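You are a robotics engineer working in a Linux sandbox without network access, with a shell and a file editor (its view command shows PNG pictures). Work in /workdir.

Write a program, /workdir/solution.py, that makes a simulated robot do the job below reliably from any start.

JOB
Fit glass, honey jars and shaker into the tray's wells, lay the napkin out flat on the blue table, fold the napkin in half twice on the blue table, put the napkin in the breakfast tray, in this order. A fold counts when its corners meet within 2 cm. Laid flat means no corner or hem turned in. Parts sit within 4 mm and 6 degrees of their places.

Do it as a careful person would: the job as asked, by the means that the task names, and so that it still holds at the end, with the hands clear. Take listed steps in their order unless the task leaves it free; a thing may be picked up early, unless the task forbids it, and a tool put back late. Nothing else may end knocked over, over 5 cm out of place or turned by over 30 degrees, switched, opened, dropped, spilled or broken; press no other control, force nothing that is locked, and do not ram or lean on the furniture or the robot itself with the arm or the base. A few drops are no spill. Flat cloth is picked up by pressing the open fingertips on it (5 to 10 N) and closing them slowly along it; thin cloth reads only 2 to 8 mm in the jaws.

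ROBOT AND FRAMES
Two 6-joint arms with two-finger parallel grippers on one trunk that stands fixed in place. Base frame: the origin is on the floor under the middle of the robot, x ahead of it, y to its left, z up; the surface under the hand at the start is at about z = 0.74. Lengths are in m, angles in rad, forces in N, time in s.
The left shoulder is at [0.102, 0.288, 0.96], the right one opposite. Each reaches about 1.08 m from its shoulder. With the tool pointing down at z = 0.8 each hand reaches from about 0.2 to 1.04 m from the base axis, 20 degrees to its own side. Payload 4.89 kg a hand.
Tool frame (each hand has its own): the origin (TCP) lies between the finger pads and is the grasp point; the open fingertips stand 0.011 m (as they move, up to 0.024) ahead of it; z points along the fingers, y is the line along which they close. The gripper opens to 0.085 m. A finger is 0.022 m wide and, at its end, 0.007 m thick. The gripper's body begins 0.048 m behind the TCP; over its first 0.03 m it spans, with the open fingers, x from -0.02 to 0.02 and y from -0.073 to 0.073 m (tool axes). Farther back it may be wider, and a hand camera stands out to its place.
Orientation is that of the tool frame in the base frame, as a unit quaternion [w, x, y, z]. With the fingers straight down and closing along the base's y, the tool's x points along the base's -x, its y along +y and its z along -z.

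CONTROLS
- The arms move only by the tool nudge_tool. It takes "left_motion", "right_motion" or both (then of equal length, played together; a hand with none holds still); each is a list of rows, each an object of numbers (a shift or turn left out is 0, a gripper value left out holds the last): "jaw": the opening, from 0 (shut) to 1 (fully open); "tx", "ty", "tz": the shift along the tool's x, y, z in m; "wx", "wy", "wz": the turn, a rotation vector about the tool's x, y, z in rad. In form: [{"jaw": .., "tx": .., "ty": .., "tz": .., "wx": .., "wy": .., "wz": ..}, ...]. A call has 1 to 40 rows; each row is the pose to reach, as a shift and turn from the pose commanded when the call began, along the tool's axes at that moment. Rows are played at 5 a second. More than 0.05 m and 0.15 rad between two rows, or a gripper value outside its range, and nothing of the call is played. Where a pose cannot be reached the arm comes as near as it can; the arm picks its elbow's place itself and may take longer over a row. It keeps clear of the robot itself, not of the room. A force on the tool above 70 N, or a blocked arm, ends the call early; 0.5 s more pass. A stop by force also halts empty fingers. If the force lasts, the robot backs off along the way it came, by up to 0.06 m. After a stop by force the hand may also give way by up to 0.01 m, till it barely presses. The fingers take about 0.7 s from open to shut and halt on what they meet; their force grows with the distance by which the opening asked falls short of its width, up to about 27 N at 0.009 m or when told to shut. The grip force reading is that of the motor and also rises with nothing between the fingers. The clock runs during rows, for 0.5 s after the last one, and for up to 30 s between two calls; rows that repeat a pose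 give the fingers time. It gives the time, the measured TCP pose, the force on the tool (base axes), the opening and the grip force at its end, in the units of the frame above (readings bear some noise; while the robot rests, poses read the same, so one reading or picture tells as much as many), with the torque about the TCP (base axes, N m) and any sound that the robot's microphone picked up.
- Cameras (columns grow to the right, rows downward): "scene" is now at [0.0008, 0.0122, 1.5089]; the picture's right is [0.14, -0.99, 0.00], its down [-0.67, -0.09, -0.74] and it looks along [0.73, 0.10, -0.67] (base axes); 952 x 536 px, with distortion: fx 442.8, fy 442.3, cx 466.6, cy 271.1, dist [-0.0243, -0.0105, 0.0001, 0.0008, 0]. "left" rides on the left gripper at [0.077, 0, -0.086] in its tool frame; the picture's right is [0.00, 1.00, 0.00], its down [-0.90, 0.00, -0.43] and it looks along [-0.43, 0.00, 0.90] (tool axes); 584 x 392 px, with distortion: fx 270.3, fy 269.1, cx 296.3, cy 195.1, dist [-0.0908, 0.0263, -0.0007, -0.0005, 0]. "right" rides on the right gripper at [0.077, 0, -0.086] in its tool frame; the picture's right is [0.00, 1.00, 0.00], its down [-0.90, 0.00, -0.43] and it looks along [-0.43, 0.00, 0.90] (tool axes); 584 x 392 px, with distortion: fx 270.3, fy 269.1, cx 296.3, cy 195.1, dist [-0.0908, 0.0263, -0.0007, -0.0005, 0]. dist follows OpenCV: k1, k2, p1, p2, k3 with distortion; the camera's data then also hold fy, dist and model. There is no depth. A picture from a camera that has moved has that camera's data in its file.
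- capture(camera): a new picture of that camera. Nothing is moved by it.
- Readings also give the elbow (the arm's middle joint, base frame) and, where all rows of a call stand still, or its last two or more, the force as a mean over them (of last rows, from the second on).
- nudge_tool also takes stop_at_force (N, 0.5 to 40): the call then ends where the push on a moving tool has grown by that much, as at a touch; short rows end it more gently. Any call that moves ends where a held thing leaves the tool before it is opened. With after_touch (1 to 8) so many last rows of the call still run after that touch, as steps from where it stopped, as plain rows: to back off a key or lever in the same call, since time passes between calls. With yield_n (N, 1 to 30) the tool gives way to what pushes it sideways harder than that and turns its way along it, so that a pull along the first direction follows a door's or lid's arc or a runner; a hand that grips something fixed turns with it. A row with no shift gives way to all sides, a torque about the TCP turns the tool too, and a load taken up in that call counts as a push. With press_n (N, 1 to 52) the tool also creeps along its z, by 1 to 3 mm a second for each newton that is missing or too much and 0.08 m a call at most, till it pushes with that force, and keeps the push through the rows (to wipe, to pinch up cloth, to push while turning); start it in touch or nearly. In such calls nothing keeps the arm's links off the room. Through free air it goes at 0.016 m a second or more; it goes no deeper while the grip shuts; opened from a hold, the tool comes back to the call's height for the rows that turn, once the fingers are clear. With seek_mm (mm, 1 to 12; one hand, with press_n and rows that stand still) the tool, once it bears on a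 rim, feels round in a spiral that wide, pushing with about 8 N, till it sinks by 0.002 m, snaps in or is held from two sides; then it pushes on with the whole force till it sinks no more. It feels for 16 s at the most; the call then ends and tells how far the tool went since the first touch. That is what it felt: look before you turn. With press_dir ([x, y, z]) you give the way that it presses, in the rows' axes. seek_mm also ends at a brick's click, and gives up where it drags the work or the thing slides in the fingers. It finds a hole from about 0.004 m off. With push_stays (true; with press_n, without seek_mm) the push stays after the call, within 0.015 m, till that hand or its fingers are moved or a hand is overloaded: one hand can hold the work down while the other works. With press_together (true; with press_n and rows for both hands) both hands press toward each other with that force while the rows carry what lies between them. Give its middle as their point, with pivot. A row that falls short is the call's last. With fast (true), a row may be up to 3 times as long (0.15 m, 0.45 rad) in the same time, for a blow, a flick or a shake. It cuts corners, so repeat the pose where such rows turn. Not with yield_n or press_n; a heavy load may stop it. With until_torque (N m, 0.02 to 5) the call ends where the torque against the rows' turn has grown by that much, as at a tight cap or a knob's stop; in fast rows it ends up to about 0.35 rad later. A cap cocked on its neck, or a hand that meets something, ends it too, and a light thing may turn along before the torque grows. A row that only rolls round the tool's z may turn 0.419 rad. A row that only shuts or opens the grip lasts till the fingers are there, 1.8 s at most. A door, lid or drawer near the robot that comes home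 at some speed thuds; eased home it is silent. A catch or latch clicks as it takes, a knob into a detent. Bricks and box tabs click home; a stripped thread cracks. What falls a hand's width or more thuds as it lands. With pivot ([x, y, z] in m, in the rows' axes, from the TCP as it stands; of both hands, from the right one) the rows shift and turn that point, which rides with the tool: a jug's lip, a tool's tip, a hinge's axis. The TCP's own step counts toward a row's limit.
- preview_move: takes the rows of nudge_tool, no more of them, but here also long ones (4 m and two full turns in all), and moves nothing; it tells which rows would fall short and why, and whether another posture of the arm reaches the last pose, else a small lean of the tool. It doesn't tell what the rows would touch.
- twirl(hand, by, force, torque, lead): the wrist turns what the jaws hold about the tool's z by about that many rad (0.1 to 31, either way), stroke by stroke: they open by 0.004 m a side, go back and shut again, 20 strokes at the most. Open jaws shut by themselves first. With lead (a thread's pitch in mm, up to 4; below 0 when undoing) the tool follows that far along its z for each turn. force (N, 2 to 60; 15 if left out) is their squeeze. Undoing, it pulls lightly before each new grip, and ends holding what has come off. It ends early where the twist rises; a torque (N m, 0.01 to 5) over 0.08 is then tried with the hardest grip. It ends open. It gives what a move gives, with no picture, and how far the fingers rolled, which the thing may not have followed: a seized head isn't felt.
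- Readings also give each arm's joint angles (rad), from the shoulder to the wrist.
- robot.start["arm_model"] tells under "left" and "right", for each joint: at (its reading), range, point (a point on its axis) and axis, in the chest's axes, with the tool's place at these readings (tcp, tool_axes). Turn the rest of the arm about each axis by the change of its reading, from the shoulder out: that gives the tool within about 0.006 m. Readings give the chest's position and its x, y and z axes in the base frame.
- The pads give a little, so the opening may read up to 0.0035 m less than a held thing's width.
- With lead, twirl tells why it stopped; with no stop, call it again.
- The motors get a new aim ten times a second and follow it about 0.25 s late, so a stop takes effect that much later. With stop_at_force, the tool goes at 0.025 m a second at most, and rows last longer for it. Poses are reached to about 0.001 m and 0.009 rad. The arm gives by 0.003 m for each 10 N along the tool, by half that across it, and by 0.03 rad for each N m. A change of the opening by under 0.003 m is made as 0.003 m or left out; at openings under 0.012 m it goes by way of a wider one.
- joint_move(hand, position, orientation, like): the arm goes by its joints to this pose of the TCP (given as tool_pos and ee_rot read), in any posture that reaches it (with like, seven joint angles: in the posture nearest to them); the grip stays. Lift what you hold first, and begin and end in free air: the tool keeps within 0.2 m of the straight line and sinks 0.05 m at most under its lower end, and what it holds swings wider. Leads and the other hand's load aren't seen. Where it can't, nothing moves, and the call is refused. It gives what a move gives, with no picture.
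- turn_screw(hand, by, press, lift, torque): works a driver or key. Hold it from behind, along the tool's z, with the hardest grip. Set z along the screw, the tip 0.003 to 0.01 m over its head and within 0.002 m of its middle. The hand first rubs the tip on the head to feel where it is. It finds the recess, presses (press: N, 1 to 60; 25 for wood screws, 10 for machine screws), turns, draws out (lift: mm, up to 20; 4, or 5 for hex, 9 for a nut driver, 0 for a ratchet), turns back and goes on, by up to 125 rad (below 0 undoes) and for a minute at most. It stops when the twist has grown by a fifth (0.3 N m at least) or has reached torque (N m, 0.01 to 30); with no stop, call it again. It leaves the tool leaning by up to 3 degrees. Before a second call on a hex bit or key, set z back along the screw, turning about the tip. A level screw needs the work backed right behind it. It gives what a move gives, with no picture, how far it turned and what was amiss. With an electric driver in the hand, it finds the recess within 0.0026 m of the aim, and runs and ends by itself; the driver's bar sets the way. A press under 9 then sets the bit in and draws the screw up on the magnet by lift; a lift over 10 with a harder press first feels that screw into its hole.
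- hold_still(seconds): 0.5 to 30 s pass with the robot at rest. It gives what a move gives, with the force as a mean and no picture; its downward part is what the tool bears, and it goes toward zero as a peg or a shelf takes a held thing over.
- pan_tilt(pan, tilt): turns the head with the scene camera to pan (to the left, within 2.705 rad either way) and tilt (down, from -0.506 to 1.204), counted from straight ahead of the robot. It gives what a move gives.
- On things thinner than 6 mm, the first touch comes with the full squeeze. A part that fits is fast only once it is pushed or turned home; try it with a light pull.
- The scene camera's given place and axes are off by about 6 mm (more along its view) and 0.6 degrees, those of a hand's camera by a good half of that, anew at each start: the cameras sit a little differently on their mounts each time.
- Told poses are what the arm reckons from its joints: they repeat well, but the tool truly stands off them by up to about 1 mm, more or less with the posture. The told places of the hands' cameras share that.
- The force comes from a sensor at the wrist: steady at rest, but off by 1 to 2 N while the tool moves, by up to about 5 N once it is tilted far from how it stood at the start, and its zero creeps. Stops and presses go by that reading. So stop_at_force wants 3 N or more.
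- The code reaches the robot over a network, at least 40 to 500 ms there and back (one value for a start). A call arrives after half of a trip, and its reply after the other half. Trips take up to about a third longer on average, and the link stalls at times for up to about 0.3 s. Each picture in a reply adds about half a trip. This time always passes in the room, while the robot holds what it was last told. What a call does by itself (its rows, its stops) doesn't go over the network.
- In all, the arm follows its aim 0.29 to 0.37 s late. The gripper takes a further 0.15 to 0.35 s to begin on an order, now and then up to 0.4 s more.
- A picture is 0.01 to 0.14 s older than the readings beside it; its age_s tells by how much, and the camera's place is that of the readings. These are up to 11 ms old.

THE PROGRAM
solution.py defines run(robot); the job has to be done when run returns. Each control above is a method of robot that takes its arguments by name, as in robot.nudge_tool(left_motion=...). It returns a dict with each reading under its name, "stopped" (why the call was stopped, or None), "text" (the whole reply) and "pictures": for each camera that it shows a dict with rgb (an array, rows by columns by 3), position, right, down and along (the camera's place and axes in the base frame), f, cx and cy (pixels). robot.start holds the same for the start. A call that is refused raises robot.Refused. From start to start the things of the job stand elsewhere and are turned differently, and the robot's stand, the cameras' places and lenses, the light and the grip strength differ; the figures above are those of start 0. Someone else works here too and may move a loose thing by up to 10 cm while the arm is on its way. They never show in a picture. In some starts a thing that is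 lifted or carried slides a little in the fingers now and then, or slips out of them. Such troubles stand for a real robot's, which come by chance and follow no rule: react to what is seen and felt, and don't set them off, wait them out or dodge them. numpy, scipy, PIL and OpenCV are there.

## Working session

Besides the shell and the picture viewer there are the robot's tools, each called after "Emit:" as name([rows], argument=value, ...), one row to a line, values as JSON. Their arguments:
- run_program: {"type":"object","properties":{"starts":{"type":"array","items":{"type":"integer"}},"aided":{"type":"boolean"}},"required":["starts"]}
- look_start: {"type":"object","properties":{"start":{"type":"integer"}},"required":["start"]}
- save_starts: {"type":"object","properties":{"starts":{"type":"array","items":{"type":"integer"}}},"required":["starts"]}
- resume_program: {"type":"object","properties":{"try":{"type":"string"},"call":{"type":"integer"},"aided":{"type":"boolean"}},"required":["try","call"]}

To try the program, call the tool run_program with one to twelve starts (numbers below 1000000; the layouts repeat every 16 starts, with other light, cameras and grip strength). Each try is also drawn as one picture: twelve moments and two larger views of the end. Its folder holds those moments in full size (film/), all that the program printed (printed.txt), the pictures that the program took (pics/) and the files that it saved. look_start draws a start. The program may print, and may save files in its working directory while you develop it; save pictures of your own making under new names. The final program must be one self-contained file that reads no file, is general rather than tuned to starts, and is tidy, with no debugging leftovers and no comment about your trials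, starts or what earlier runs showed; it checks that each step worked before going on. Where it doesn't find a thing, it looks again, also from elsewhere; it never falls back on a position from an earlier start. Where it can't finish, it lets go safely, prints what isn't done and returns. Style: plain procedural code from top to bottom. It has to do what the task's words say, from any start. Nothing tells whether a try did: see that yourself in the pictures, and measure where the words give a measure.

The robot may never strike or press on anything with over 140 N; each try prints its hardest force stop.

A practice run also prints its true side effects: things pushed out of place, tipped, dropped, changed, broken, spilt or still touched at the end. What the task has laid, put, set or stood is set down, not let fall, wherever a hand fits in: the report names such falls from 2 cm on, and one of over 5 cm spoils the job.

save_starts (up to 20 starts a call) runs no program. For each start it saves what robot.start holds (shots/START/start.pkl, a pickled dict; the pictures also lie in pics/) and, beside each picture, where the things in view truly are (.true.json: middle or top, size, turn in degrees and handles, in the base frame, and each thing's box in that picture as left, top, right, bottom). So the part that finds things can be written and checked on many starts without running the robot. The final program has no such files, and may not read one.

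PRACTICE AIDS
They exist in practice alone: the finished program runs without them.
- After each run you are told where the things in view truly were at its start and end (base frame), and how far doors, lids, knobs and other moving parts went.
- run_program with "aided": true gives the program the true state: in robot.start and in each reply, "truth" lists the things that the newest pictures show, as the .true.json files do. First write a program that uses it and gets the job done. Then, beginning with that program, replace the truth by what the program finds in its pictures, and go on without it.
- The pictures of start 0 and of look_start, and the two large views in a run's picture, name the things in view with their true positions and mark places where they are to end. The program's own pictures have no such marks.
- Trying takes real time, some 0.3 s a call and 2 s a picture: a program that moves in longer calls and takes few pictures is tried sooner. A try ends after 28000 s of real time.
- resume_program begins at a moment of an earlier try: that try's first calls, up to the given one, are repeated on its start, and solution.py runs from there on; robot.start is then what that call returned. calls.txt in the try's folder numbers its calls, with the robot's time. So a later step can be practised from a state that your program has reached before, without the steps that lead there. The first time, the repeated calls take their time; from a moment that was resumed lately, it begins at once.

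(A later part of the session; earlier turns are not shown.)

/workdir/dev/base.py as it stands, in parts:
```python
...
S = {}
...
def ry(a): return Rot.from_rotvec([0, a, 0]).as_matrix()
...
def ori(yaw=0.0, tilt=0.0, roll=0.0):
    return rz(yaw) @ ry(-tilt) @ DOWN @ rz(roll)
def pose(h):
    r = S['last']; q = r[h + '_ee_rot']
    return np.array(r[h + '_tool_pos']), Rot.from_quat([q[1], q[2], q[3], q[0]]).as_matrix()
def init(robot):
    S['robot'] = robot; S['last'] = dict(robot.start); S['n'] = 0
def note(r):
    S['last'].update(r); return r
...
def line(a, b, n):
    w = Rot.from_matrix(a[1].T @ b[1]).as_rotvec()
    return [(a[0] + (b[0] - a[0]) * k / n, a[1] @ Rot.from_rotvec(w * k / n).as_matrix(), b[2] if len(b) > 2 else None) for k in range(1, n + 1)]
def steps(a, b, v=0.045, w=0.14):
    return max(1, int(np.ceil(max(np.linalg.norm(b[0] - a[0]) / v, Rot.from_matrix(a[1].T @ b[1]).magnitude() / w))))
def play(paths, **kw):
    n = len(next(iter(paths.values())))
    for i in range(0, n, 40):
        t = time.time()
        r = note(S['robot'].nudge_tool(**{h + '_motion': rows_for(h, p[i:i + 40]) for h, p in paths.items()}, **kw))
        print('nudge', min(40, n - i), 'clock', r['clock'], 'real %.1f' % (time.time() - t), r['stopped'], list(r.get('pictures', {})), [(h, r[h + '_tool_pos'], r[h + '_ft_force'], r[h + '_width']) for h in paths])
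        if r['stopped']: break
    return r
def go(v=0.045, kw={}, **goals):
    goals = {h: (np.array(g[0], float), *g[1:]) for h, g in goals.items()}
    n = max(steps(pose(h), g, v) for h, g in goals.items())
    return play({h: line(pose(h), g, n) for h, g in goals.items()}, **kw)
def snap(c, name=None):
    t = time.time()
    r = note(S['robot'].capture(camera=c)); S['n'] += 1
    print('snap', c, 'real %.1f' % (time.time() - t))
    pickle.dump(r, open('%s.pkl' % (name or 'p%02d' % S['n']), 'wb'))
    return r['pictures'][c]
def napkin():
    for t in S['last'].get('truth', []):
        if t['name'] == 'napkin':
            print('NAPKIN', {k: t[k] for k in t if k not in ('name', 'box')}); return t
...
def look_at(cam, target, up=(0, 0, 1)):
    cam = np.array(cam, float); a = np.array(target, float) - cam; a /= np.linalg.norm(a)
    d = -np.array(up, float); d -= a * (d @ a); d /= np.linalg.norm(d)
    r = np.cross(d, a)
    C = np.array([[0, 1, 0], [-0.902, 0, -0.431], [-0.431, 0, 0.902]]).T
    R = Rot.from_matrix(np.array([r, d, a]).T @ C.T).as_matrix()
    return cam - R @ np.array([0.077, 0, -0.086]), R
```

View /workdir/v/a.png

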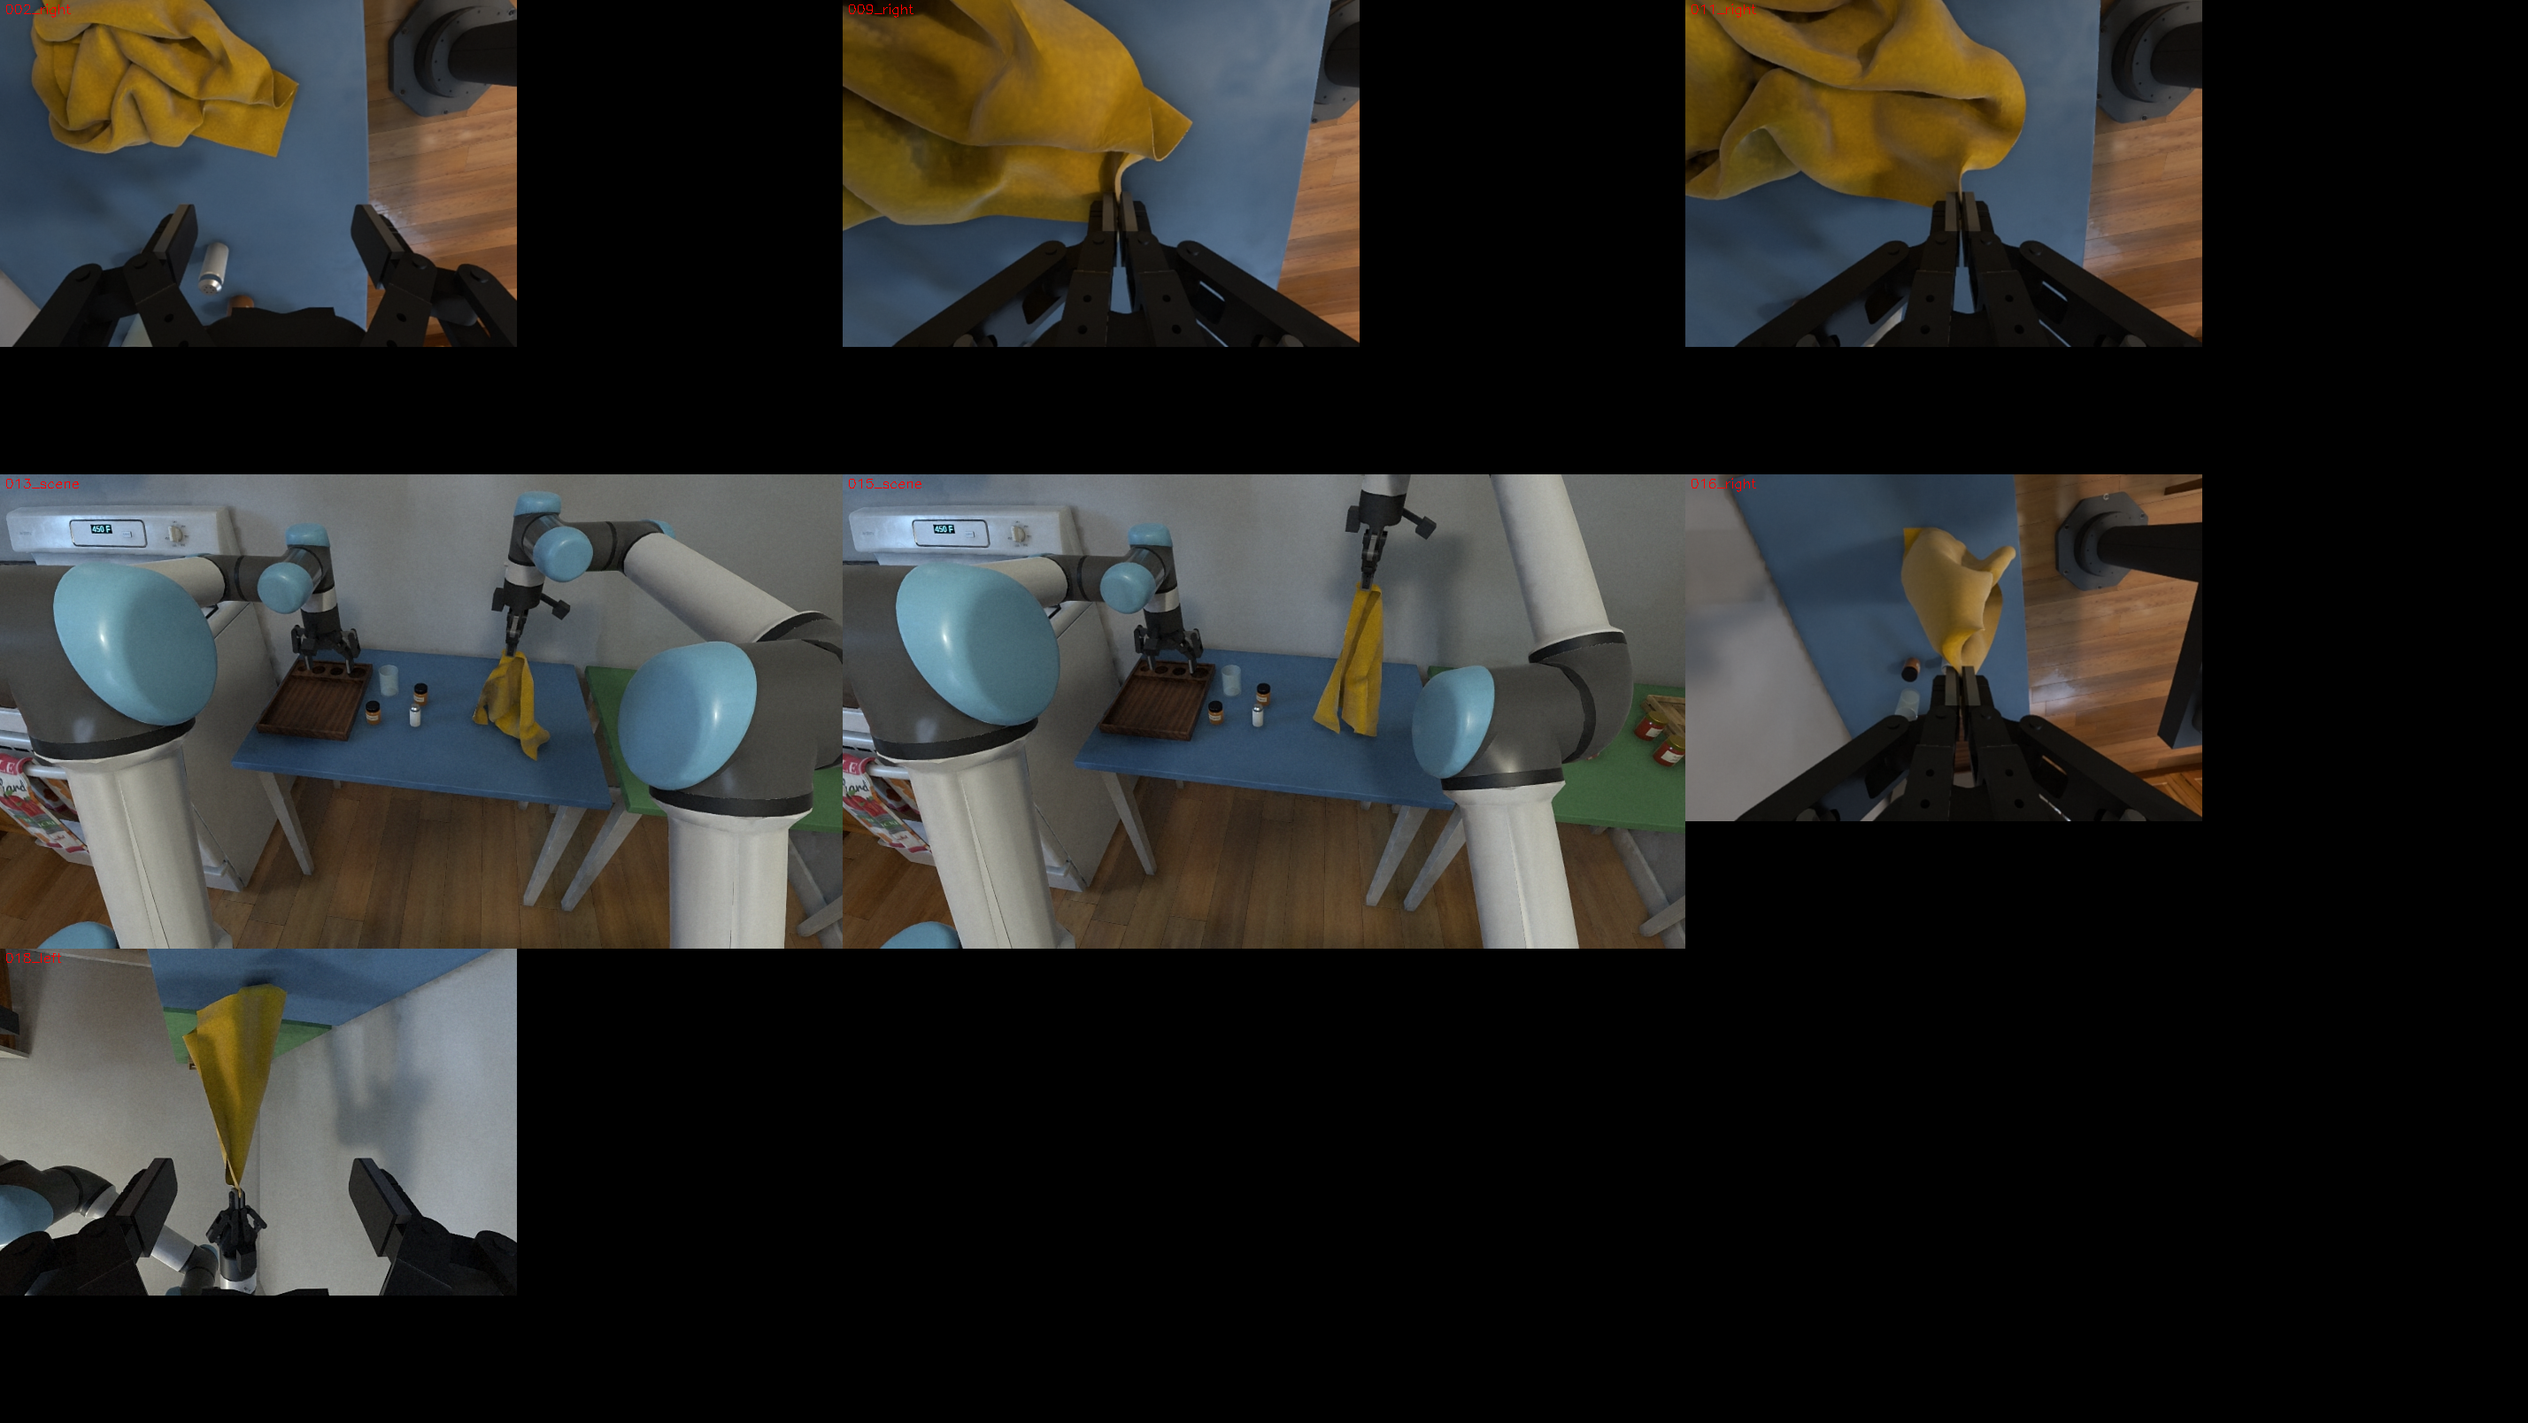

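```bash
cd /workdir; cat >> dev/base.py <<'EOF'
def flat_ori(xdir, tilt=0.0):
    """tool down with its x along xdir, leaning forward by tilt"""
    x = np.array([xdir[0], xdir[1], 0.0]); x /= np.linalg.norm(x); z = np.array([0, 0, -1.0])
    return ry(-tilt) @ np.array([x, np.cross(z, x), z]).T
def hem_grip(corner, along, inward, d=0.018, w=0.035, inset=0.016):
    along = np.array(along, float); along /= np.linalg.norm(along)
    n = np.array([-along[1], along[0]]); n *= np.sign(n @ np.array(inward))
    return np.array(corner[:2]) + along * inset + n * (d - w / 2), flat_ori(-along)
def pinch2(grips, w=0.035, f=7, z=0.74, n=10):
    go(**{h: ([*g[0], z + 0.12], g[1], w / 0.085) for h, g in grips.items()})
    for h in grips: snap(h)
    go(v=0.03, **{h: ([*g[0], z + 0.029], g[1]) for h, g in grips.items()})
    js = [w / 0.085] * 5 + list(np.linspace(w / 0.085, 0, n)) + [0] * 2
    play({h: [(*pose(h), j) for j in js] for h in grips}, press_n=f)
def path2(ways, v=0.03, **kw):
    """ways: hand -> list of (p, R)"""
    out = {h: [] for h in ways}; cur = {h: pose(h) for h in ways}
    for k in range(len(next(iter(ways.values())))):
        g = {h: (np.array(ways[h][k][0], float), *ways[h][k][1:]) for h in ways}
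        n = max(steps(cur[h], g[h], v) for h in ways)
        for h in ways: out[h] += line(cur[h], g[h], n); cur[h] = g[h]
    return play(out, **kw)
EOF
cat > dev/e3.py <<'EOF'
def run(robot):
    init(robot)
    gl = hem_grip([0.706, -0.003], [-0.58, -0.81], [0.2, -0.98])
    gr = hem_grip([0.846, -0.227], [-0.9, 0.42], [-0.35, 0.93])
    pinch2(dict(left=gl, right=gr))
    snap('left'); snap('right'); napkin()
    RL, RR = flat_ori([0, 1]), flat_ori([0, -1])
    path2(dict(left=[([*gl[0], 0.88], gl[1]), ([0.72, 0.07, 1.13], RL)], right=[([*gr[0], 0.88], gr[1]), ([0.72, -0.19, 1.13], RR)]))
    snap('scene'); napkin()
    for k in range(7):
        go(v=0.01, left=([0.72, 0.08 + 0.005 * k, 1.13], RL), right=([0.72, -0.20 - 0.005 * k, 1.13], RR))
        r = note(robot.hold_still(seconds=0.5)); print(0.28 + 0.01 * k, r['left_mean force'], r['right_mean force'])
        if abs(r['left_mean force'][1] - r['right_mean force'][1]) > 5: break
    snap('scene'); napkin(); snap('left'); snap('right')
EOF
cat dev/base.py dev/e3.py > solution.py
cat > dev/last.sh <<'EOF'
#!/bin/bash
# montage of the pictures of the newest (or given) run
R=${1:-$(ls -d /workdir/runs/* | tail -1)}
echo $R; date
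cut -c1-${W:-260} $R/printed.txt | grep -v '^snap' | sed 's/\[\] //; s/None //' | tail -${N:-60}
python3 /workdir/dev/mont2.py /workdir/v/a.png $(ls $R/pics/*.png | grep -v '/000_')
EOF
chmod +x dev/last.sh
cat > dev/mont2.py <<'EOF'
import sys,cv2,numpy as np
out=sys.argv[1]; ims=[]
for f in sys.argv[2:]:
    im=cv2.imread(f)
    if im.shape[1]>900: im=im[40:432,220:804]
    im=cv2.resize(im,(584,392)).copy()
    cv2.putText(im,f.split('/')[-1][:-4],(5,15),0,0.5,(0,0,255),1); ims.append(im)
cols=2 if len(ims)<=4 else 3 if len(ims)<=9 else 4
H,W=392,584
rows=(len(ims)+cols-1)//cols
M=np.zeros((H*rows,W*cols,3),np.uint8)
for k,i in enumerate(ims): M[k//cols*H:k//cols*H+H,k%cols*W:k%cols*W+W]=i
if M.shape[1]>1500: M=cv2.resize(M,None,fx=1500/M.shape[1],fy=1500/M.shape[1],interpolation=cv2.INTER_AREA)
cv2.imwrite(out,M)
EOF
```

```text
(no output)
```

Emit:
run_program(starts=[0], aided=true)

```text
start 0: the program ran to its end; ended at 36 s after 26 calls; force stops 0; side effects: none; picture: runs/004_start0/film.png
truly, at the start (base frame, m): breakfast tray middle [0.878, 0.423, 0.755], turned -180.0 degrees; juice glass middle [0.939, 0.218, 0.783], turned -108.0 degrees; honey jar middle [0.807, 0.239, 0.77], turned -107.0 degrees; honey jar middle [0.906, 0.116, 0.77], turned -121.0 degrees; salt shaker middle [0.81, 0.12, 0.773], turned -73.0 degrees; napkin middle [0.823, -0.12, 0.759], its own corners [[0.855, -0.084, 0.74], [0.915, -0.179, 0.743], [0.846, -0.227, 0.741], [0.706, -0.003, 0.742]], 25% lying open; blue table top [0.89, 0.1, 0.74], turned 0.0 degrees; breakfast tray top [0.84, 0.423, 0.746], turned -180.0 degrees; back right burner knob middle [0.522, 0.836, 0.869], turned to 0.0 degrees (shut 0.0, open 180.0)
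truly, at the end (base frame, m): breakfast tray middle [0.878, 0.423, 0.755], turned -180.0 degrees; juice glass middle [0.939, 0.218, 0.783], turned -108.0 degrees; honey jar middle [0.807, 0.239, 0.77], turned -107.0 degrees; honey jar middle [0.906, 0.116, 0.77], turned -121.0 degrees; salt shaker middle [0.81, 0.12, 0.773], turned -73.0 degrees; napkin middle [0.82, -0.125, 0.757], its own corners [[0.855, -0.084, 0.74], [0.917, -0.178, 0.743], [0.838, -0.247, 0.741], [0.699, -0.001, 0.742]], 29% lying open; blue table top [0.89, 0.1, 0.74], turned 0.0 degrees; breakfast tray top [0.84, 0.423, 0.746], turned -180.0 degrees
truly, parts that move: back right burner knob turns from 0 (shut) to 180 (open) degrees: 0 at the start, 0 to 0 on the way, 0 at the end
[0.855, -0.084, 0.74], [0.917, -0.178, 0.743], [0.836, -0.244, 0.741], [0.703, -0.005, 0.74]], 'lies_open': 0.29}
nudge 14 clock 15.0 real 3.2 stopped in row 3 (right hand): the held thing left the tool; the commanded pose is now the measured one [] [('left', [0.6975, -0.0158, 0.8344], [0.4, 0.1, -0.3], 0.0), ('right', [0.8311, -0.2193, 0.8329], [0.1, -0.2, -1.3], 0.0)]
snap scene real 1.6
NAPKIN {'centre': [0.82, -0.125, 0.757], 'corners': [[0.699, -0.001, 0.742], [0.662, -0.081, 0.755], [0.838, -0.247, 0.741], [0.938, -0.102, 0.744]], 'top_z': 0.796, 'own_corners': [[0.855, -0.084, 0.74], [0.917, -0.178, 0.743], [0.838, -0.247, 0.741], [0.699, -0.001, 0.742]], 'lies_open': 0.29}
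nudge 32 clock 22.3 real 5.6 None [] [('left', [0.7191, 0.0796, 1.1305], [0.3, 0.1, 0.0], 0.0), ('right', [0.7204, -0.1997, 1.1298], [0.0, -0.3, -1.1], 0.0)]
0.28 [0.29, -0.1, -0.01] [0.26, -0.14, -0.93]
nudge 1 clock 24.4 real 0.9 None [] [('left', [0.7201, 0.0851, 1.1293], [0.3, 0.0, 0.4], 0.0), ('right', [0.7199, -0.2048, 1.1303], [-0.3, 0.0, -0.5], 0.0)]
0.29000000000000004 [0.31, -0.17, 0.23] [-0.23, 0.21, -0.59]
nudge 1 clock 26.4 real 0.7 None [] [('left', [0.7205, 0.0901, 1.13], [0.4, -0.2, 0.2], 0.0), ('right', [0.7205, -0.2098, 1.1302], [-0.4, 0.4, -0.8], 0.0)]
0.30000000000000004 [0.48, -0.16, 0.27] [-0.16, 0.35, -0.84]
nudge 1 clock 28.4 real 1.4 None [] [('left', [0.7197, 0.0955, 1.1301], [0.5, 0.1, 0.2], 0.0), ('right', [0.7201, -0.215, 1.13], [0.2, 0.0, -0.7], 0.0)]
0.31000000000000005 [0.49, -0.15, 0.11] [0.1, -0.13, -0.9]
nudge 1 clock 30.4 real 0.8 None [] [('left', [0.72, 0.0997, 1.1304], [0.5, -0.5, 0.4], 0.0), ('right', [0.7195, -0.2202, 1.1301], [0.1, 0.0, -1.0], 0.0)]
0.32 [0.57, -0.4, 0.3] [0.07, 0.19, -0.75]
nudge 1 clock 32.4 real 1.0 None [] [('left', [0.7202, 0.105, 1.1298], [0.0, -0.2, 0.3], 0.0), ('right', [0.7201, -0.2246, 1.1301], [0.1, 0.6, -0.8], 0.0)]
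0.33 [0.05, -0.17, 0.29] [-0.09, 0.43, -0.46]
nudge 1 clock 34.4 real 1.4 None [] [('left', [0.7203, 0.1101, 1.1298], [0.4, -0.6, 0.5], 0.0), ('right', [0.7199, -0.2302, 1.1298], [-0.2, 0.0, -0.4], 0.0)]
0.34 [0.38, -0.41, 0.36] [0.1, -0.02, -0.55]
snap scene real 1.3
NAPKIN {'centre': [0.82, -0.125, 0.757], 'corners': [[0.699, -0.001, 0.742], [0.662, -0.081, 0.755], [0.838, -0.247, 0.741], [0.938, -0.102, 0.744]], 'top_z': 0.796, 'own_corners': [[0.855, -0.084, 0.74], [0.917, -0.178, 0.743], [0.838, -0.247, 0.741], [0.699, -0.001, 0.742]], 'lies_open': 0.29}
snap left real 0.7
snap right real 0.8
```

```bash
cd /workdir; W=330 dev/last.sh
```

```text
/workdir/runs/004_start0
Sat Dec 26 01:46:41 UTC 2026
nudge 20 clock 4.8 real 3.5 [('left', [0.6968, -0.0168, 0.8595], [-0.3, 0.2, 0.4], 0.0357), ('right', [0.832, -0.2205, 0.8602], [-0.2, -0.2, -0.5], 0.0348)]
nudge 4 clock 6.5 real 2.9 [('left', [0.6975, -0.0157, 0.7693], [0.4, -0.2, 0.8], 0.0357), ('right', [0.8314, -0.2189, 0.7696], [0.2, -0.3, -0.4], 0.0348)]
nudge 17 clock 13.7 real 30.9 [('left', [0.6977, -0.0162, 0.7651], [-0.9, 0.4, 6.4], 0.0), ('right', [0.8324, -0.2181, 0.7658], [0.7, 0.0, 7.9], 0.0)]
NAPKIN {'centre': [0.82, -0.125, 0.757], 'corners': [[0.703, -0.005, 0.74], [0.662, -0.08, 0.755], [0.836, -0.244, 0.741], [0.938, -0.102, 0.744]], 'top_z': 0.796, 'own_corners': [[0.855, -0.084, 0.74], [0.917, -0.178, 0.743], [0.836, -0.244, 0.741], [0.703, -0.005, 0.74]], 'lies_open': 0.29}
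nudge 14 clock 15.0 real 3.2 stopped in row 3 (right hand): the held thing left the tool; the commanded pose is now the measured one [('left', [0.6975, -0.0158, 0.8344], [0.4, 0.1, -0.3], 0.0), ('right', [0.8311, -0.2193, 0.8329], [0.1, -0.2, -1.3], 0.0)]
NAPKIN {'centre': [0.82, -0.125, 0.757], 'corners': [[0.699, -0.001, 0.742], [0.662, -0.081, 0.755], [0.838, -0.247, 0.741], [0.938, -0.102, 0.744]], 'top_z': 0.796, 'own_corners': [[0.855, -0.084, 0.74], [0.917, -0.178, 0.743], [0.838, -0.247, 0.741], [0.699, -0.001, 0.742]], 'lies_open': 0.29}
nudge 32 clock 22.3 real 5.6 [('left', [0.7191, 0.0796, 1.1305], [0.3, 0.1, 0.0], 0.0), ('right', [0.7204, -0.1997, 1.1298], [0.0, -0.3, -1.1], 0.0)]
0.28 [0.29, -0.1, -0.01] [0.26, -0.14, -0.93]
nudge 1 clock 24.4 real 0.9 [('left', [0.7201, 0.0851, 1.1293], [0.3, 0.0, 0.4], 0.0), ('right', [0.7199, -0.2048, 1.1303], [-0.3, 0.0, -0.5], 0.0)]
0.29000000000000004 [0.31, -0.17, 0.23] [-0.23, 0.21, -0.59]
nudge 1 clock 26.4 real 0.7 [('left', [0.7205, 0.0901, 1.13], [0.4, -0.2, 0.2], 0.0), ('right', [0.7205, -0.2098, 1.1302], [-0.4, 0.4, -0.8], 0.0)]
0.30000000000000004 [0.48, -0.16, 0.27] [-0.16, 0.35, -0.84]
nudge 1 clock 28.4 real 1.4 [('left', [0.7197, 0.0955, 1.1301], [0.5, 0.1, 0.2], 0.0), ('right', [0.7201, -0.215, 1.13], [0.2, 0.0, -0.7], 0.0)]
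0.31000000000000005 [0.49, -0.15, 0.11] [0.1, -0.13, -0.9]
nudge 1 clock 30.4 real 0.8 [('left', [0.72, 0.0997, 1.1304], [0.5, -0.5, 0.4], 0.0), ('right', [0.7195, -0.2202, 1.1301], [0.1, 0.0, -1.0], 0.0)]
0.32 [0.57, -0.4, 0.3] [0.07, 0.19, -0.75]
nudge 1 clock 32.4 real 1.0 [('left', [0.7202, 0.105, 1.1298], [0.0, -0.2, 0.3], 0.0), ('right', [0.7201, -0.2246, 1.1301], [0.1, 0.6, -0.8], 0.0)]
0.33 [0.05, -0.17, 0.29] [-0.09, 0.43, -0.46]
nudge 1 clock 34.4 real 1.4 [('left', [0.7203, 0.1101, 1.1298], [0.4, -0.6, 0.5], 0.0), ('right', [0.7199, -0.2302, 1.1298], [-0.2, 0.0, -0.4], 0.0)]
0.34 [0.38, -0.41, 0.36] [0.1, -0.02, -0.55]
NAPKIN {'centre': [0.82, -0.125, 0.757], 'corners': [[0.699, -0.001, 0.742], [0.662, -0.081, 0.755], [0.838, -0.247, 0.741], [0.938, -0.102, 0.744]], 'top_z': 0.796, 'own_corners': [[0.855, -0.084, 0.74], [0.917, -0.178, 0.743], [0.838, -0.247, 0.741], [0.699, -0.001, 0.742]], 'lies_open': 0.29}
```

View /workdir/v/a.png

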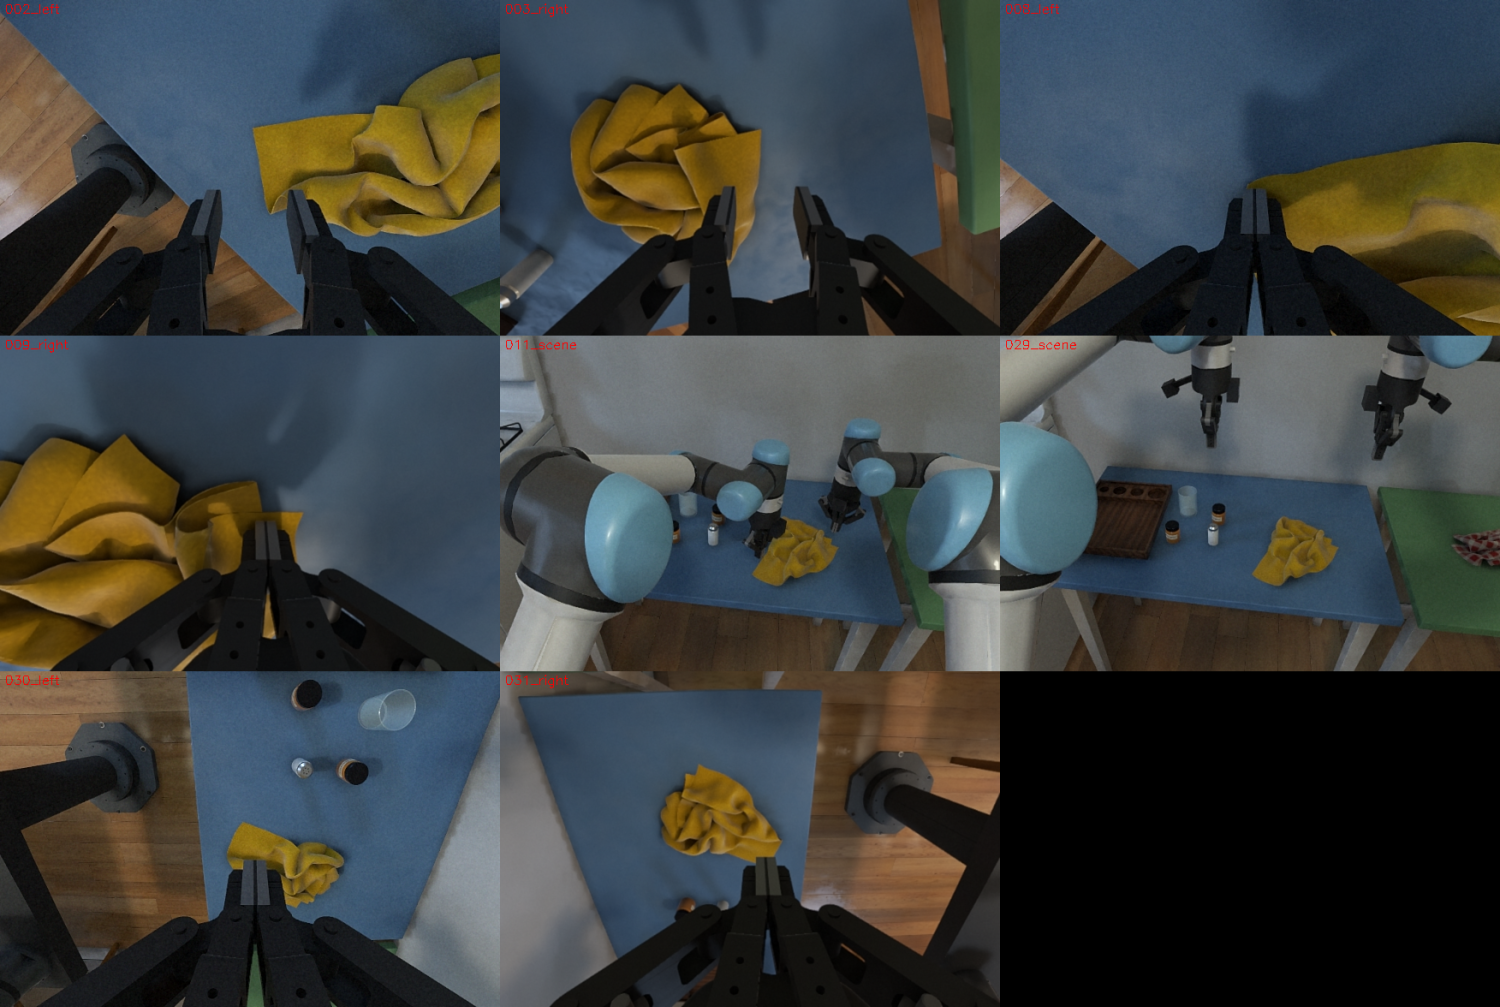

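```bash
cd /workdir; cat >> dev/base.py <<'EOF'
def diag_grip(corner, inward, d=0.025):
    n = np.array(inward, float); n /= np.linalg.norm(n)
    return np.array(corner[:2]) + n * d, flat_ori(-n)
EOF
cat > dev/e3.py <<'EOF'
def run(robot):
    init(robot)
    gl = diag_grip([0.706, -0.003], [0.2, -0.98], 0.023)
    gr = diag_grip([0.846, -0.227], [-0.45, 0.89], 0.023)
    pinch2(dict(left=gl, right=gr), w=0.03)
    snap('left'); snap('right'); napkin()
    RL, RR = flat_ori([-1, 1]), flat_ori([-1, -1])
    r = path2(dict(left=[([*gl[0], 0.88], gl[1]), ([0.78, 0.07, 1.13], RL)], right=[([*gr[0], 0.88], gr[1]), ([0.78, -0.19, 1.13], RR)]))
    if r['stopped']: return
    snap('scene'); napkin()
    for k in range(7):
        go(v=0.01, left=([0.78, 0.08 + 0.005 * k, 1.13], RL), right=([0.78, -0.20 - 0.005 * k, 1.13], RR))
        r = note(robot.hold_still(seconds=0.5)); print(0.28 + 0.01 * k, r['left_mean force'], r['right_mean force'])
        if abs(r['left_mean force'][1] - r['right_mean force'][1]) > 4: break
    snap('scene'); napkin(); snap('left'); snap('right')
EOF
cat dev/base.py dev/e3.py > solution.py
```

```text
(no output)
```

Emit:
run_program(starts=[0], aided=true)

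```text
start 0: the program ran to its end; ended at 20 s after 8 calls; force stops 0; side effects: napkin is still touched; picture: runs/005_start0/film.png
truly, at the start (base frame, m): breakfast tray middle [0.878, 0.423, 0.755], turned -180.0 degrees; juice glass middle [0.939, 0.218, 0.783], turned -108.0 degrees; honey jar middle [0.807, 0.239, 0.77], turned -107.0 degrees; honey jar middle [0.906, 0.116, 0.77], turned -121.0 degrees; salt shaker middle [0.81, 0.12, 0.773], turned -73.0 degrees; napkin middle [0.823, -0.12, 0.759], its own corners [[0.855, -0.084, 0.74], [0.915, -0.179, 0.743], [0.846, -0.227, 0.741], [0.706, -0.003, 0.742]], 25% lying open; blue table top [0.89, 0.1, 0.74], turned 0.0 degrees; breakfast tray top [0.84, 0.423, 0.746], turned -180.0 degrees; back right burner knob middle [0.522, 0.836, 0.869], turned to 0.0 degrees (shut 0.0, open 180.0)
truly, at the end (base frame, m): breakfast tray middle [0.878, 0.423, 0.755], turned -180.0 degrees; juice glass middle [0.939, 0.218, 0.783], turned -108.0 degrees; honey jar middle [0.807, 0.239, 0.77], turned -107.0 degrees; honey jar middle [0.906, 0.116, 0.77], turned -121.0 degrees; salt shaker middle [0.81, 0.12, 0.773], turned -73.0 degrees; napkin middle [0.818, -0.149, 0.827], its own corners [[0.855, -0.081, 0.741], [0.83, -0.255, 0.741], [0.785, -0.219, 1.037], [0.694, -0.225, 0.741]], 25% lying open; blue table top [0.89, 0.1, 0.74], turned 0.0 degrees
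truly, parts that move: back right burner knob turns from 0 (shut) to 180 (open) degrees: 0 at the start, 0 to 0 on the way, 0 at the end
nudge 15 clock 3.9 real 3.0 None [] [('left', [0.7107, -0.0254, 0.8594], [0.0, 0.2, 0.2], 0.0303), ('right', [0.8358, -0.2066, 0.8602], [0.2, -0.3, -0.9], 0.03)]
snap left real 0.8
snap right real 0.7
nudge 4 clock 5.6 real 2.9 None [] [('left', [0.7101, -0.0256, 0.77], [0.5, -0.2, 0.4], 0.0303), ('right', [0.8351, -0.2062, 0.7692], [-0.1, -0.3, -0.4], 0.03)]
nudge 17 clock 16.9 real 31.5 None [] [('left', [0.7111, -0.0259, 0.7654], [-0.7, 1.1, 7.8], 0.0009), ('right', [0.8367, -0.2056, 0.7664], [0.7, -0.2, 6.2], 0.0021)]
snap left real 1.5
snap right real 1.1
NAPKIN {'centre': [0.821, -0.123, 0.757], 'corners': [[0.711, -0.003, 0.742], [0.675, -0.095, 0.773], [0.849, -0.231, 0.752], [0.938, -0.103, 0.744]], 'top_z': 0.796, 'own_corners': [[0.855, -0.084, 0.74], [0.915, -0.179, 0.741], [0.849, -0.231, 0.752], [0.711, -0.003, 0.742]], 'lies_open': 0.26}
nudge 14 clock 20.3 real 13.2 stopped in row 12 (left hand): the held thing left the tool; the commanded pose is now the measured one [] [('left', [0.758, 0.0411, 1.0517], [0.5, -0.2, -0.6], 0.0), ('right', [0.7961, -0.1962, 1.0518], [0.6, -0.4, -0.9], 0.0021)]
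```

```bash
cd /workdir; W=330 dev/last.sh
```

```text
/workdir/runs/005_start0
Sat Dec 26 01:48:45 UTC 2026
nudge 15 clock 3.9 real 3.0 [('left', [0.7107, -0.0254, 0.8594], [0.0, 0.2, 0.2], 0.0303), ('right', [0.8358, -0.2066, 0.8602], [0.2, -0.3, -0.9], 0.03)]
nudge 4 clock 5.6 real 2.9 [('left', [0.7101, -0.0256, 0.77], [0.5, -0.2, 0.4], 0.0303), ('right', [0.8351, -0.2062, 0.7692], [-0.1, -0.3, -0.4], 0.03)]
nudge 17 clock 16.9 real 31.5 [('left', [0.7111, -0.0259, 0.7654], [-0.7, 1.1, 7.8], 0.0009), ('right', [0.8367, -0.2056, 0.7664], [0.7, -0.2, 6.2], 0.0021)]
NAPKIN {'centre': [0.821, -0.123, 0.757], 'corners': [[0.711, -0.003, 0.742], [0.675, -0.095, 0.773], [0.849, -0.231, 0.752], [0.938, -0.103, 0.744]], 'top_z': 0.796, 'own_corners': [[0.855, -0.084, 0.74], [0.915, -0.179, 0.741], [0.849, -0.231, 0.752], [0.711, -0.003, 0.742]], 'lies_open': 0.26}
nudge 14 clock 20.3 real 13.2 stopped in row 12 (left hand): the held thing left the tool; the commanded pose is now the measured one [('left', [0.758, 0.0411, 1.0517], [0.5, -0.2, -0.6], 0.0), ('right', [0.7961, -0.1962, 1.0518], [0.6, -0.4, -0.9], 0.0021)]
```

View /workdir/v/a.png

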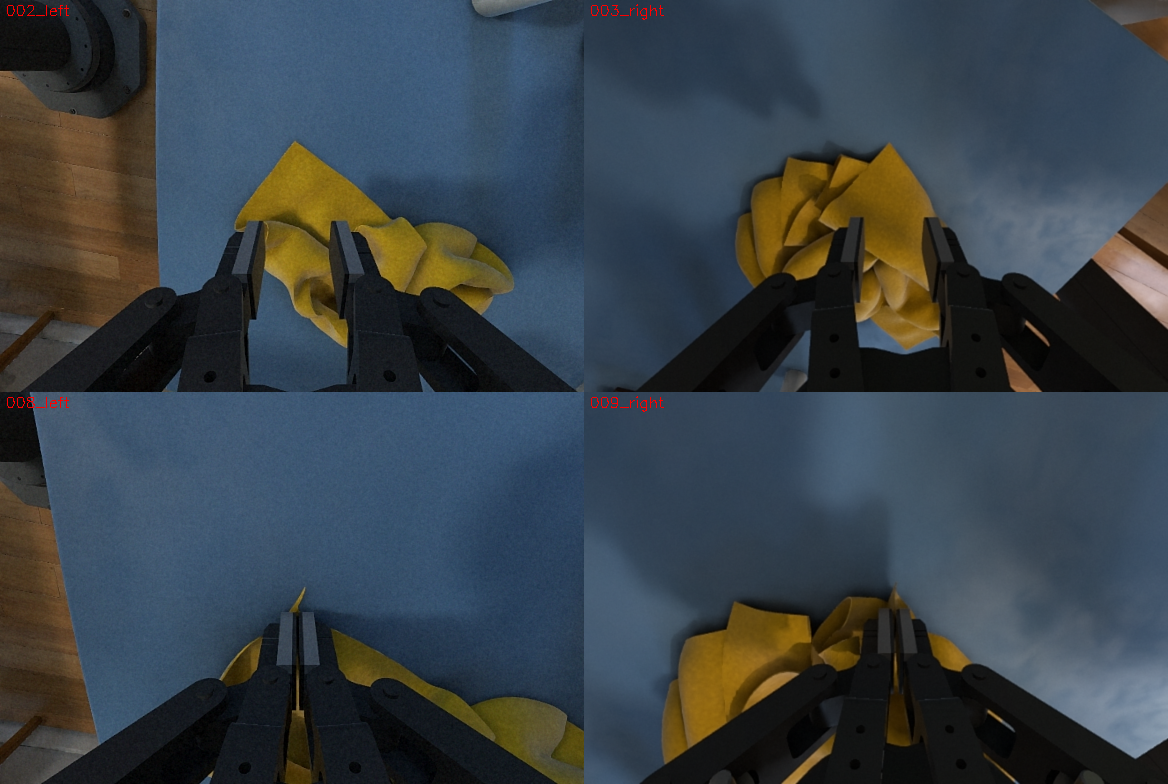

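```bash
cd /workdir; sed -i 's/0\.023)/0.030)/; s/w=0.03)/w=0.04, n=6)/' dev/e3.py; sed -i 's/    for h in grips: snap(h)$/    pass/' dev/base.py; cat dev/base.py dev/e3.py > solution.py
```

```text
(no output)
```

Emit:
run_program(starts=[0], aided=true)

```text
start 0: the program ran to its end; ended at 33 s after 24 calls; force stops 0; side effects: napkin is still touched; picture: runs/006_start0/film.png
truly, at the start (base frame, m): breakfast tray middle [0.878, 0.423, 0.755], turned -180.0 degrees; juice glass middle [0.939, 0.218, 0.783], turned -108.0 degrees; honey jar middle [0.807, 0.239, 0.77], turned -107.0 degrees; honey jar middle [0.906, 0.116, 0.77], turned -121.0 degrees; salt shaker middle [0.81, 0.12, 0.773], turned -73.0 degrees; napkin middle [0.823, -0.12, 0.759], its own corners [[0.855, -0.084, 0.74], [0.915, -0.179, 0.743], [0.846, -0.227, 0.741], [0.706, -0.003, 0.742]], 25% lying open; blue table top [0.89, 0.1, 0.74], turned 0.0 degrees; breakfast tray top [0.84, 0.423, 0.746], turned -180.0 degrees; back right burner knob middle [0.522, 0.836, 0.869], turned to 0.0 degrees (shut 0.0, open 180.0)
truly, at the end (base frame, m): breakfast tray middle [0.878, 0.423, 0.755], turned -180.0 degrees; juice glass middle [0.939, 0.218, 0.783], turned -108.0 degrees; honey jar middle [0.807, 0.239, 0.77], turned -107.0 degrees; honey jar middle [0.906, 0.116, 0.77], turned -121.0 degrees; salt shaker middle [0.81, 0.12, 0.773], turned -73.0 degrees; napkin middle [0.796, -0.207, 0.955], its own corners [[0.82, -0.198, 0.741], [0.797, -0.254, 0.91], [0.754, -0.252, 1.121], [0.782, -0.139, 0.808]], 8% lying open; blue table top [0.89, 0.1, 0.74], turned 0.0 degrees; breakfast tray top [0.84, 0.423, 0.746], turned -180.0 degrees
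truly, parts that move: back right burner knob turns from 0 (shut) to 180 (open) degrees: 0 at the start, 0 to 0 on the way, 0 at the end
45, -0.232, 0.757], [0.938, -0.102, 0.744]], 'top_z': 0.796, 'own_corners': [[0.855, -0.084, 0.74], [0.916, -0.178, 0.741], [0.845, -0.232, 0.757], [0.698, -0.004, 0.743]], 'lies_open': 0.26}
nudge 14 clock 18.4 real 10.8 None [] [('left', [0.7788, 0.0721, 1.1251], [0.0, -0.2, 0.2], 0.0), ('right', [0.7813, -0.1901, 1.1253], [0.4, 0.2, -1.0], 0.0024)]
snap scene real 1.6
NAPKIN {'centre': [0.794, -0.172, 0.949], 'corners': [[0.828, -0.113, 0.777], [0.771, -0.115, 0.909], [0.752, -0.218, 0.923], [0.832, -0.246, 0.862]], 'top_z': 1.12, 'own_corners': [[0.802, -0.165, 0.741], [0.795, -0.218, 0.905], [0.755, -0.212, 1.117], [0.781, -0.109, 0.801]], 'lies_open': 0.08}
nudge 2 clock 19.6 real 2.1 None [] [('left', [0.7807, 0.0796, 1.13], [0.4, 0.1, 0.2], 0.0), ('right', [0.7792, -0.1998, 1.1305], [-0.2, 0.2, -0.9], 0.0024)]
0.28 [0.59, -0.12, 0.37] [-0.14, 0.31, -0.93]
nudge 1 clock 21.6 real 1.5 None [] [('left', [0.7797, 0.085, 1.1299], [0.6, -0.3, 0.3], 0.0), ('right', [0.7801, -0.2048, 1.1305], [-0.3, 0.4, -0.8], 0.0024)]
0.29000000000000004 [0.7, -0.35, 0.4] [-0.19, 0.52, -0.87]
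nudge 1 clock 23.6 real 1.6 None [] [('left', [0.7802, 0.0893, 1.1303], [0.3, 0.0, 0.6], 0.0), ('right', [0.7809, -0.2102, 1.1291], [0.2, 0.4, -0.8], 0.0024)]
0.30000000000000004 [0.22, -0.2, 0.48] [0.24, 0.5, -0.8]
nudge 1 clock 25.6 real 1.6 None [] [('left', [0.7793, 0.0957, 1.1296], [0.3, -0.2, 0.2], 0.0), ('right', [0.7794, -0.2155, 1.1304], [0.0, 0.4, -0.9], 0.0024)]
0.31000000000000005 [0.29, -0.25, 0.32] [-0.03, 0.43, -1.02]
nudge 1 clock 27.6 real 1.6 None [] [('left', [0.78, 0.1002, 1.1304], [0.3, -0.6, 0.0], 0.0), ('right', [0.7797, -0.2195, 1.1294], [-0.1, 0.6, -1.0], 0.0024)]
0.32 [0.42, -0.48, 0.02] [-0.06, 0.62, -0.89]
nudge 1 clock 29.6 real 2.1 None [] [('left', [0.7806, 0.1047, 1.1299], [0.7, -0.6, 0.2], 0.0), ('right', [0.7797, -0.226, 1.1304], [0.2, -0.3, -0.9], 0.0024)]
0.33 [0.7, -0.58, 0.1] [0.29, 0.05, -0.93]
nudge 1 clock 31.6 real 1.6 None [] [('left', [0.7797, 0.1099, 1.1299], [0.5, -0.3, -0.1], 0.0), ('right', [0.7801, -0.2291, 1.1305], [-0.1, 0.6, -0.6], 0.0024)]
0.34 [0.63, -0.3, 0.01] [0.16, 0.21, -0.9]
snap scene real 1.3
NAPKIN {'centre': [0.796, -0.207, 0.955], 'corners': [[0.828, -0.142, 0.784], [0.772, -0.149, 0.915], [0.755, -0.254, 0.926], [0.836, -0.281, 0.866]], 'top_z': 1.126, 'own_corners': [[0.82, -0.198, 0.741], [0.797, -0.255, 0.91], [0.754, -0.252, 1.121], [0.782, -0.14, 0.808]], 'lies_open': 0.08}
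snap left real 1.0
snap right real 0.9
```

```bash
cd /workdir; W=330 dev/last.sh >/dev/null; grep nudge $(ls -d runs/* | tail -1)/printed.txt | head -4 | cut -c1-250
```

```text
nudge 15 clock 3.7 real 2.0 None [] [('left', [0.7125, -0.0325, 0.8597], [0.0, -0.1, 0.5], 0.0405), ('right', [0.8328, -0.2, 0.8605], [-0.2, -0.4, -0.8], 0.0405)]
nudge 4 clock 5.5 real 2.2 None [] [('left', [0.7116, -0.0323, 0.7693], [0.4, -0.4, 0.5], 0.0405), ('right', [0.8319, -0.2001, 0.769], [-0.2, -0.1, 0.1], 0.0405)]
nudge 13 clock 14.7 real 18.8 None [] [('left', [0.7125, -0.0329, 0.7652], [1.5, 1.0, 6.7], 0.0), ('right', [0.8332, -0.1998, 0.7664], [0.4, -0.5, 6.9], 0.0027)]
nudge 14 clock 18.4 real 10.8 None [] [('left', [0.7788, 0.0721, 1.1251], [0.0, -0.2, 0.2], 0.0), ('right', [0.7813, -0.1901, 1.1253], [0.4, 0.2, -1.0], 0.0024)]
```

View /workdir/v/a.png

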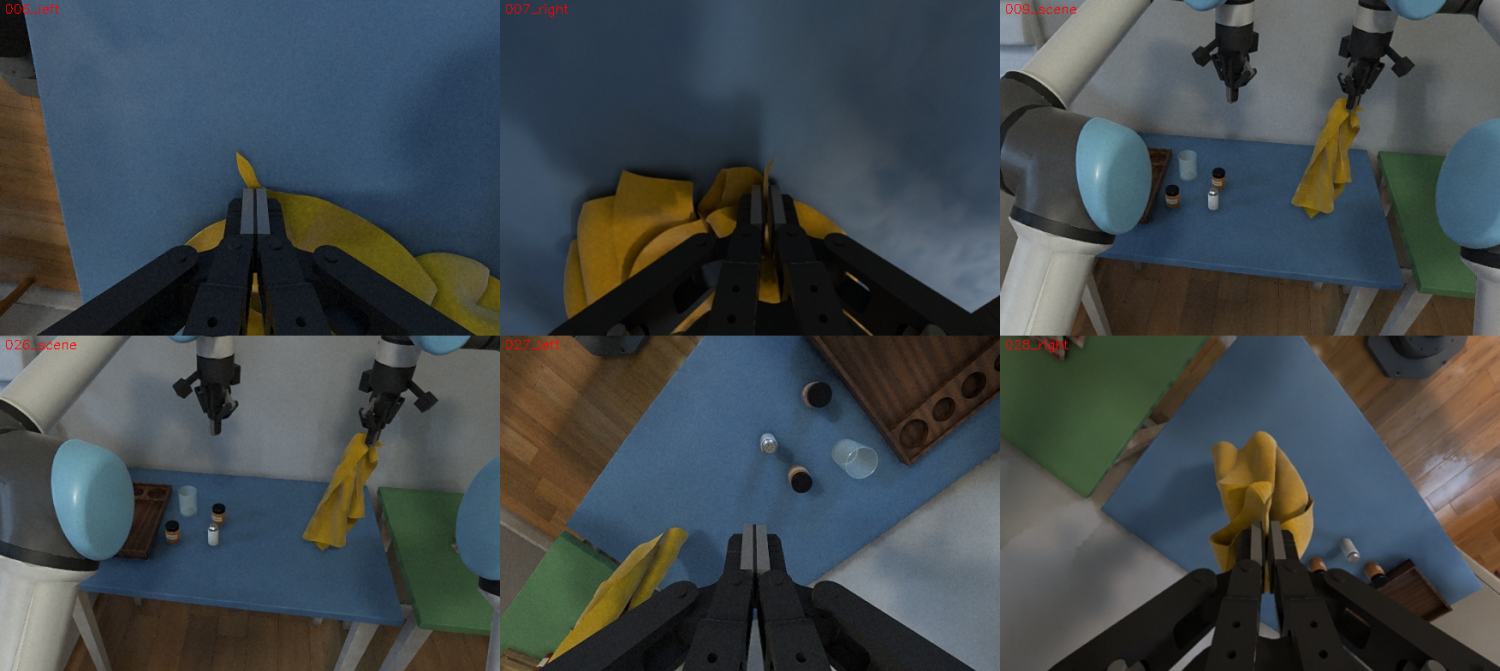

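```bash
cd /workdir; cat >> dev/base.py <<'EOF'
def wrench(h):
    r = S['last']; R = pose(h)[1]
    print('   W', h, 'z', r[h + '_tool_pos'][2], 'F', np.round(R.T @ r.get(h + '_mean force', r[h + '_ft_force']), 2), 'T', np.round(R.T @ r[h + '_ft_torque'], 3), 'ydir_z %.4f xdir_z %.4f' % (R[2, 1], R[2, 0]), 'w', r[h + '_width'], r[h + '_grasp_force'])
EOF
cat > dev/e4.py <<'EOF'
def run(robot):
    init(robot)
    g = diag_grip([0.706, -0.003], [0.2, -0.98], 0.030)
    w = 0.04
    go(right=([*g[0], 0.86], flat_ori([0.2, -0.98]), w / 0.085), left=([0.70, 0.25, 0.95], ori(-1.5, 0.5, np.pi * 0.95)))
    go(left=look_at([0.675, 0.11, 0.84], [0.712, -0.03, 0.72]))
    go(v=0.03, right=([*g[0], 0.769], flat_ori([0.2, -0.98])))
    note(robot.hold_still(seconds=0.5)); wrench('right')
    play({'right': [(*pose('right'), None)] * 4}, press_n=7, push_stays=True); wrench('right'); snap('left')
    for x in (0.033, 0.026, 0.019, 0.012, 0.006, 0):
        play({'right': [(*pose('right'), x / 0.085)] * 1}, press_n=7, push_stays=True); wrench('right'); snap('left')
    go(v=0.03, right=([*g[0], 0.80], flat_ori([0.2, -0.98]))); snap('left'); wrench('right')
    napkin()
EOF
cat dev/base.py dev/e4.py > solution.py
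```

```text
(no output)
```

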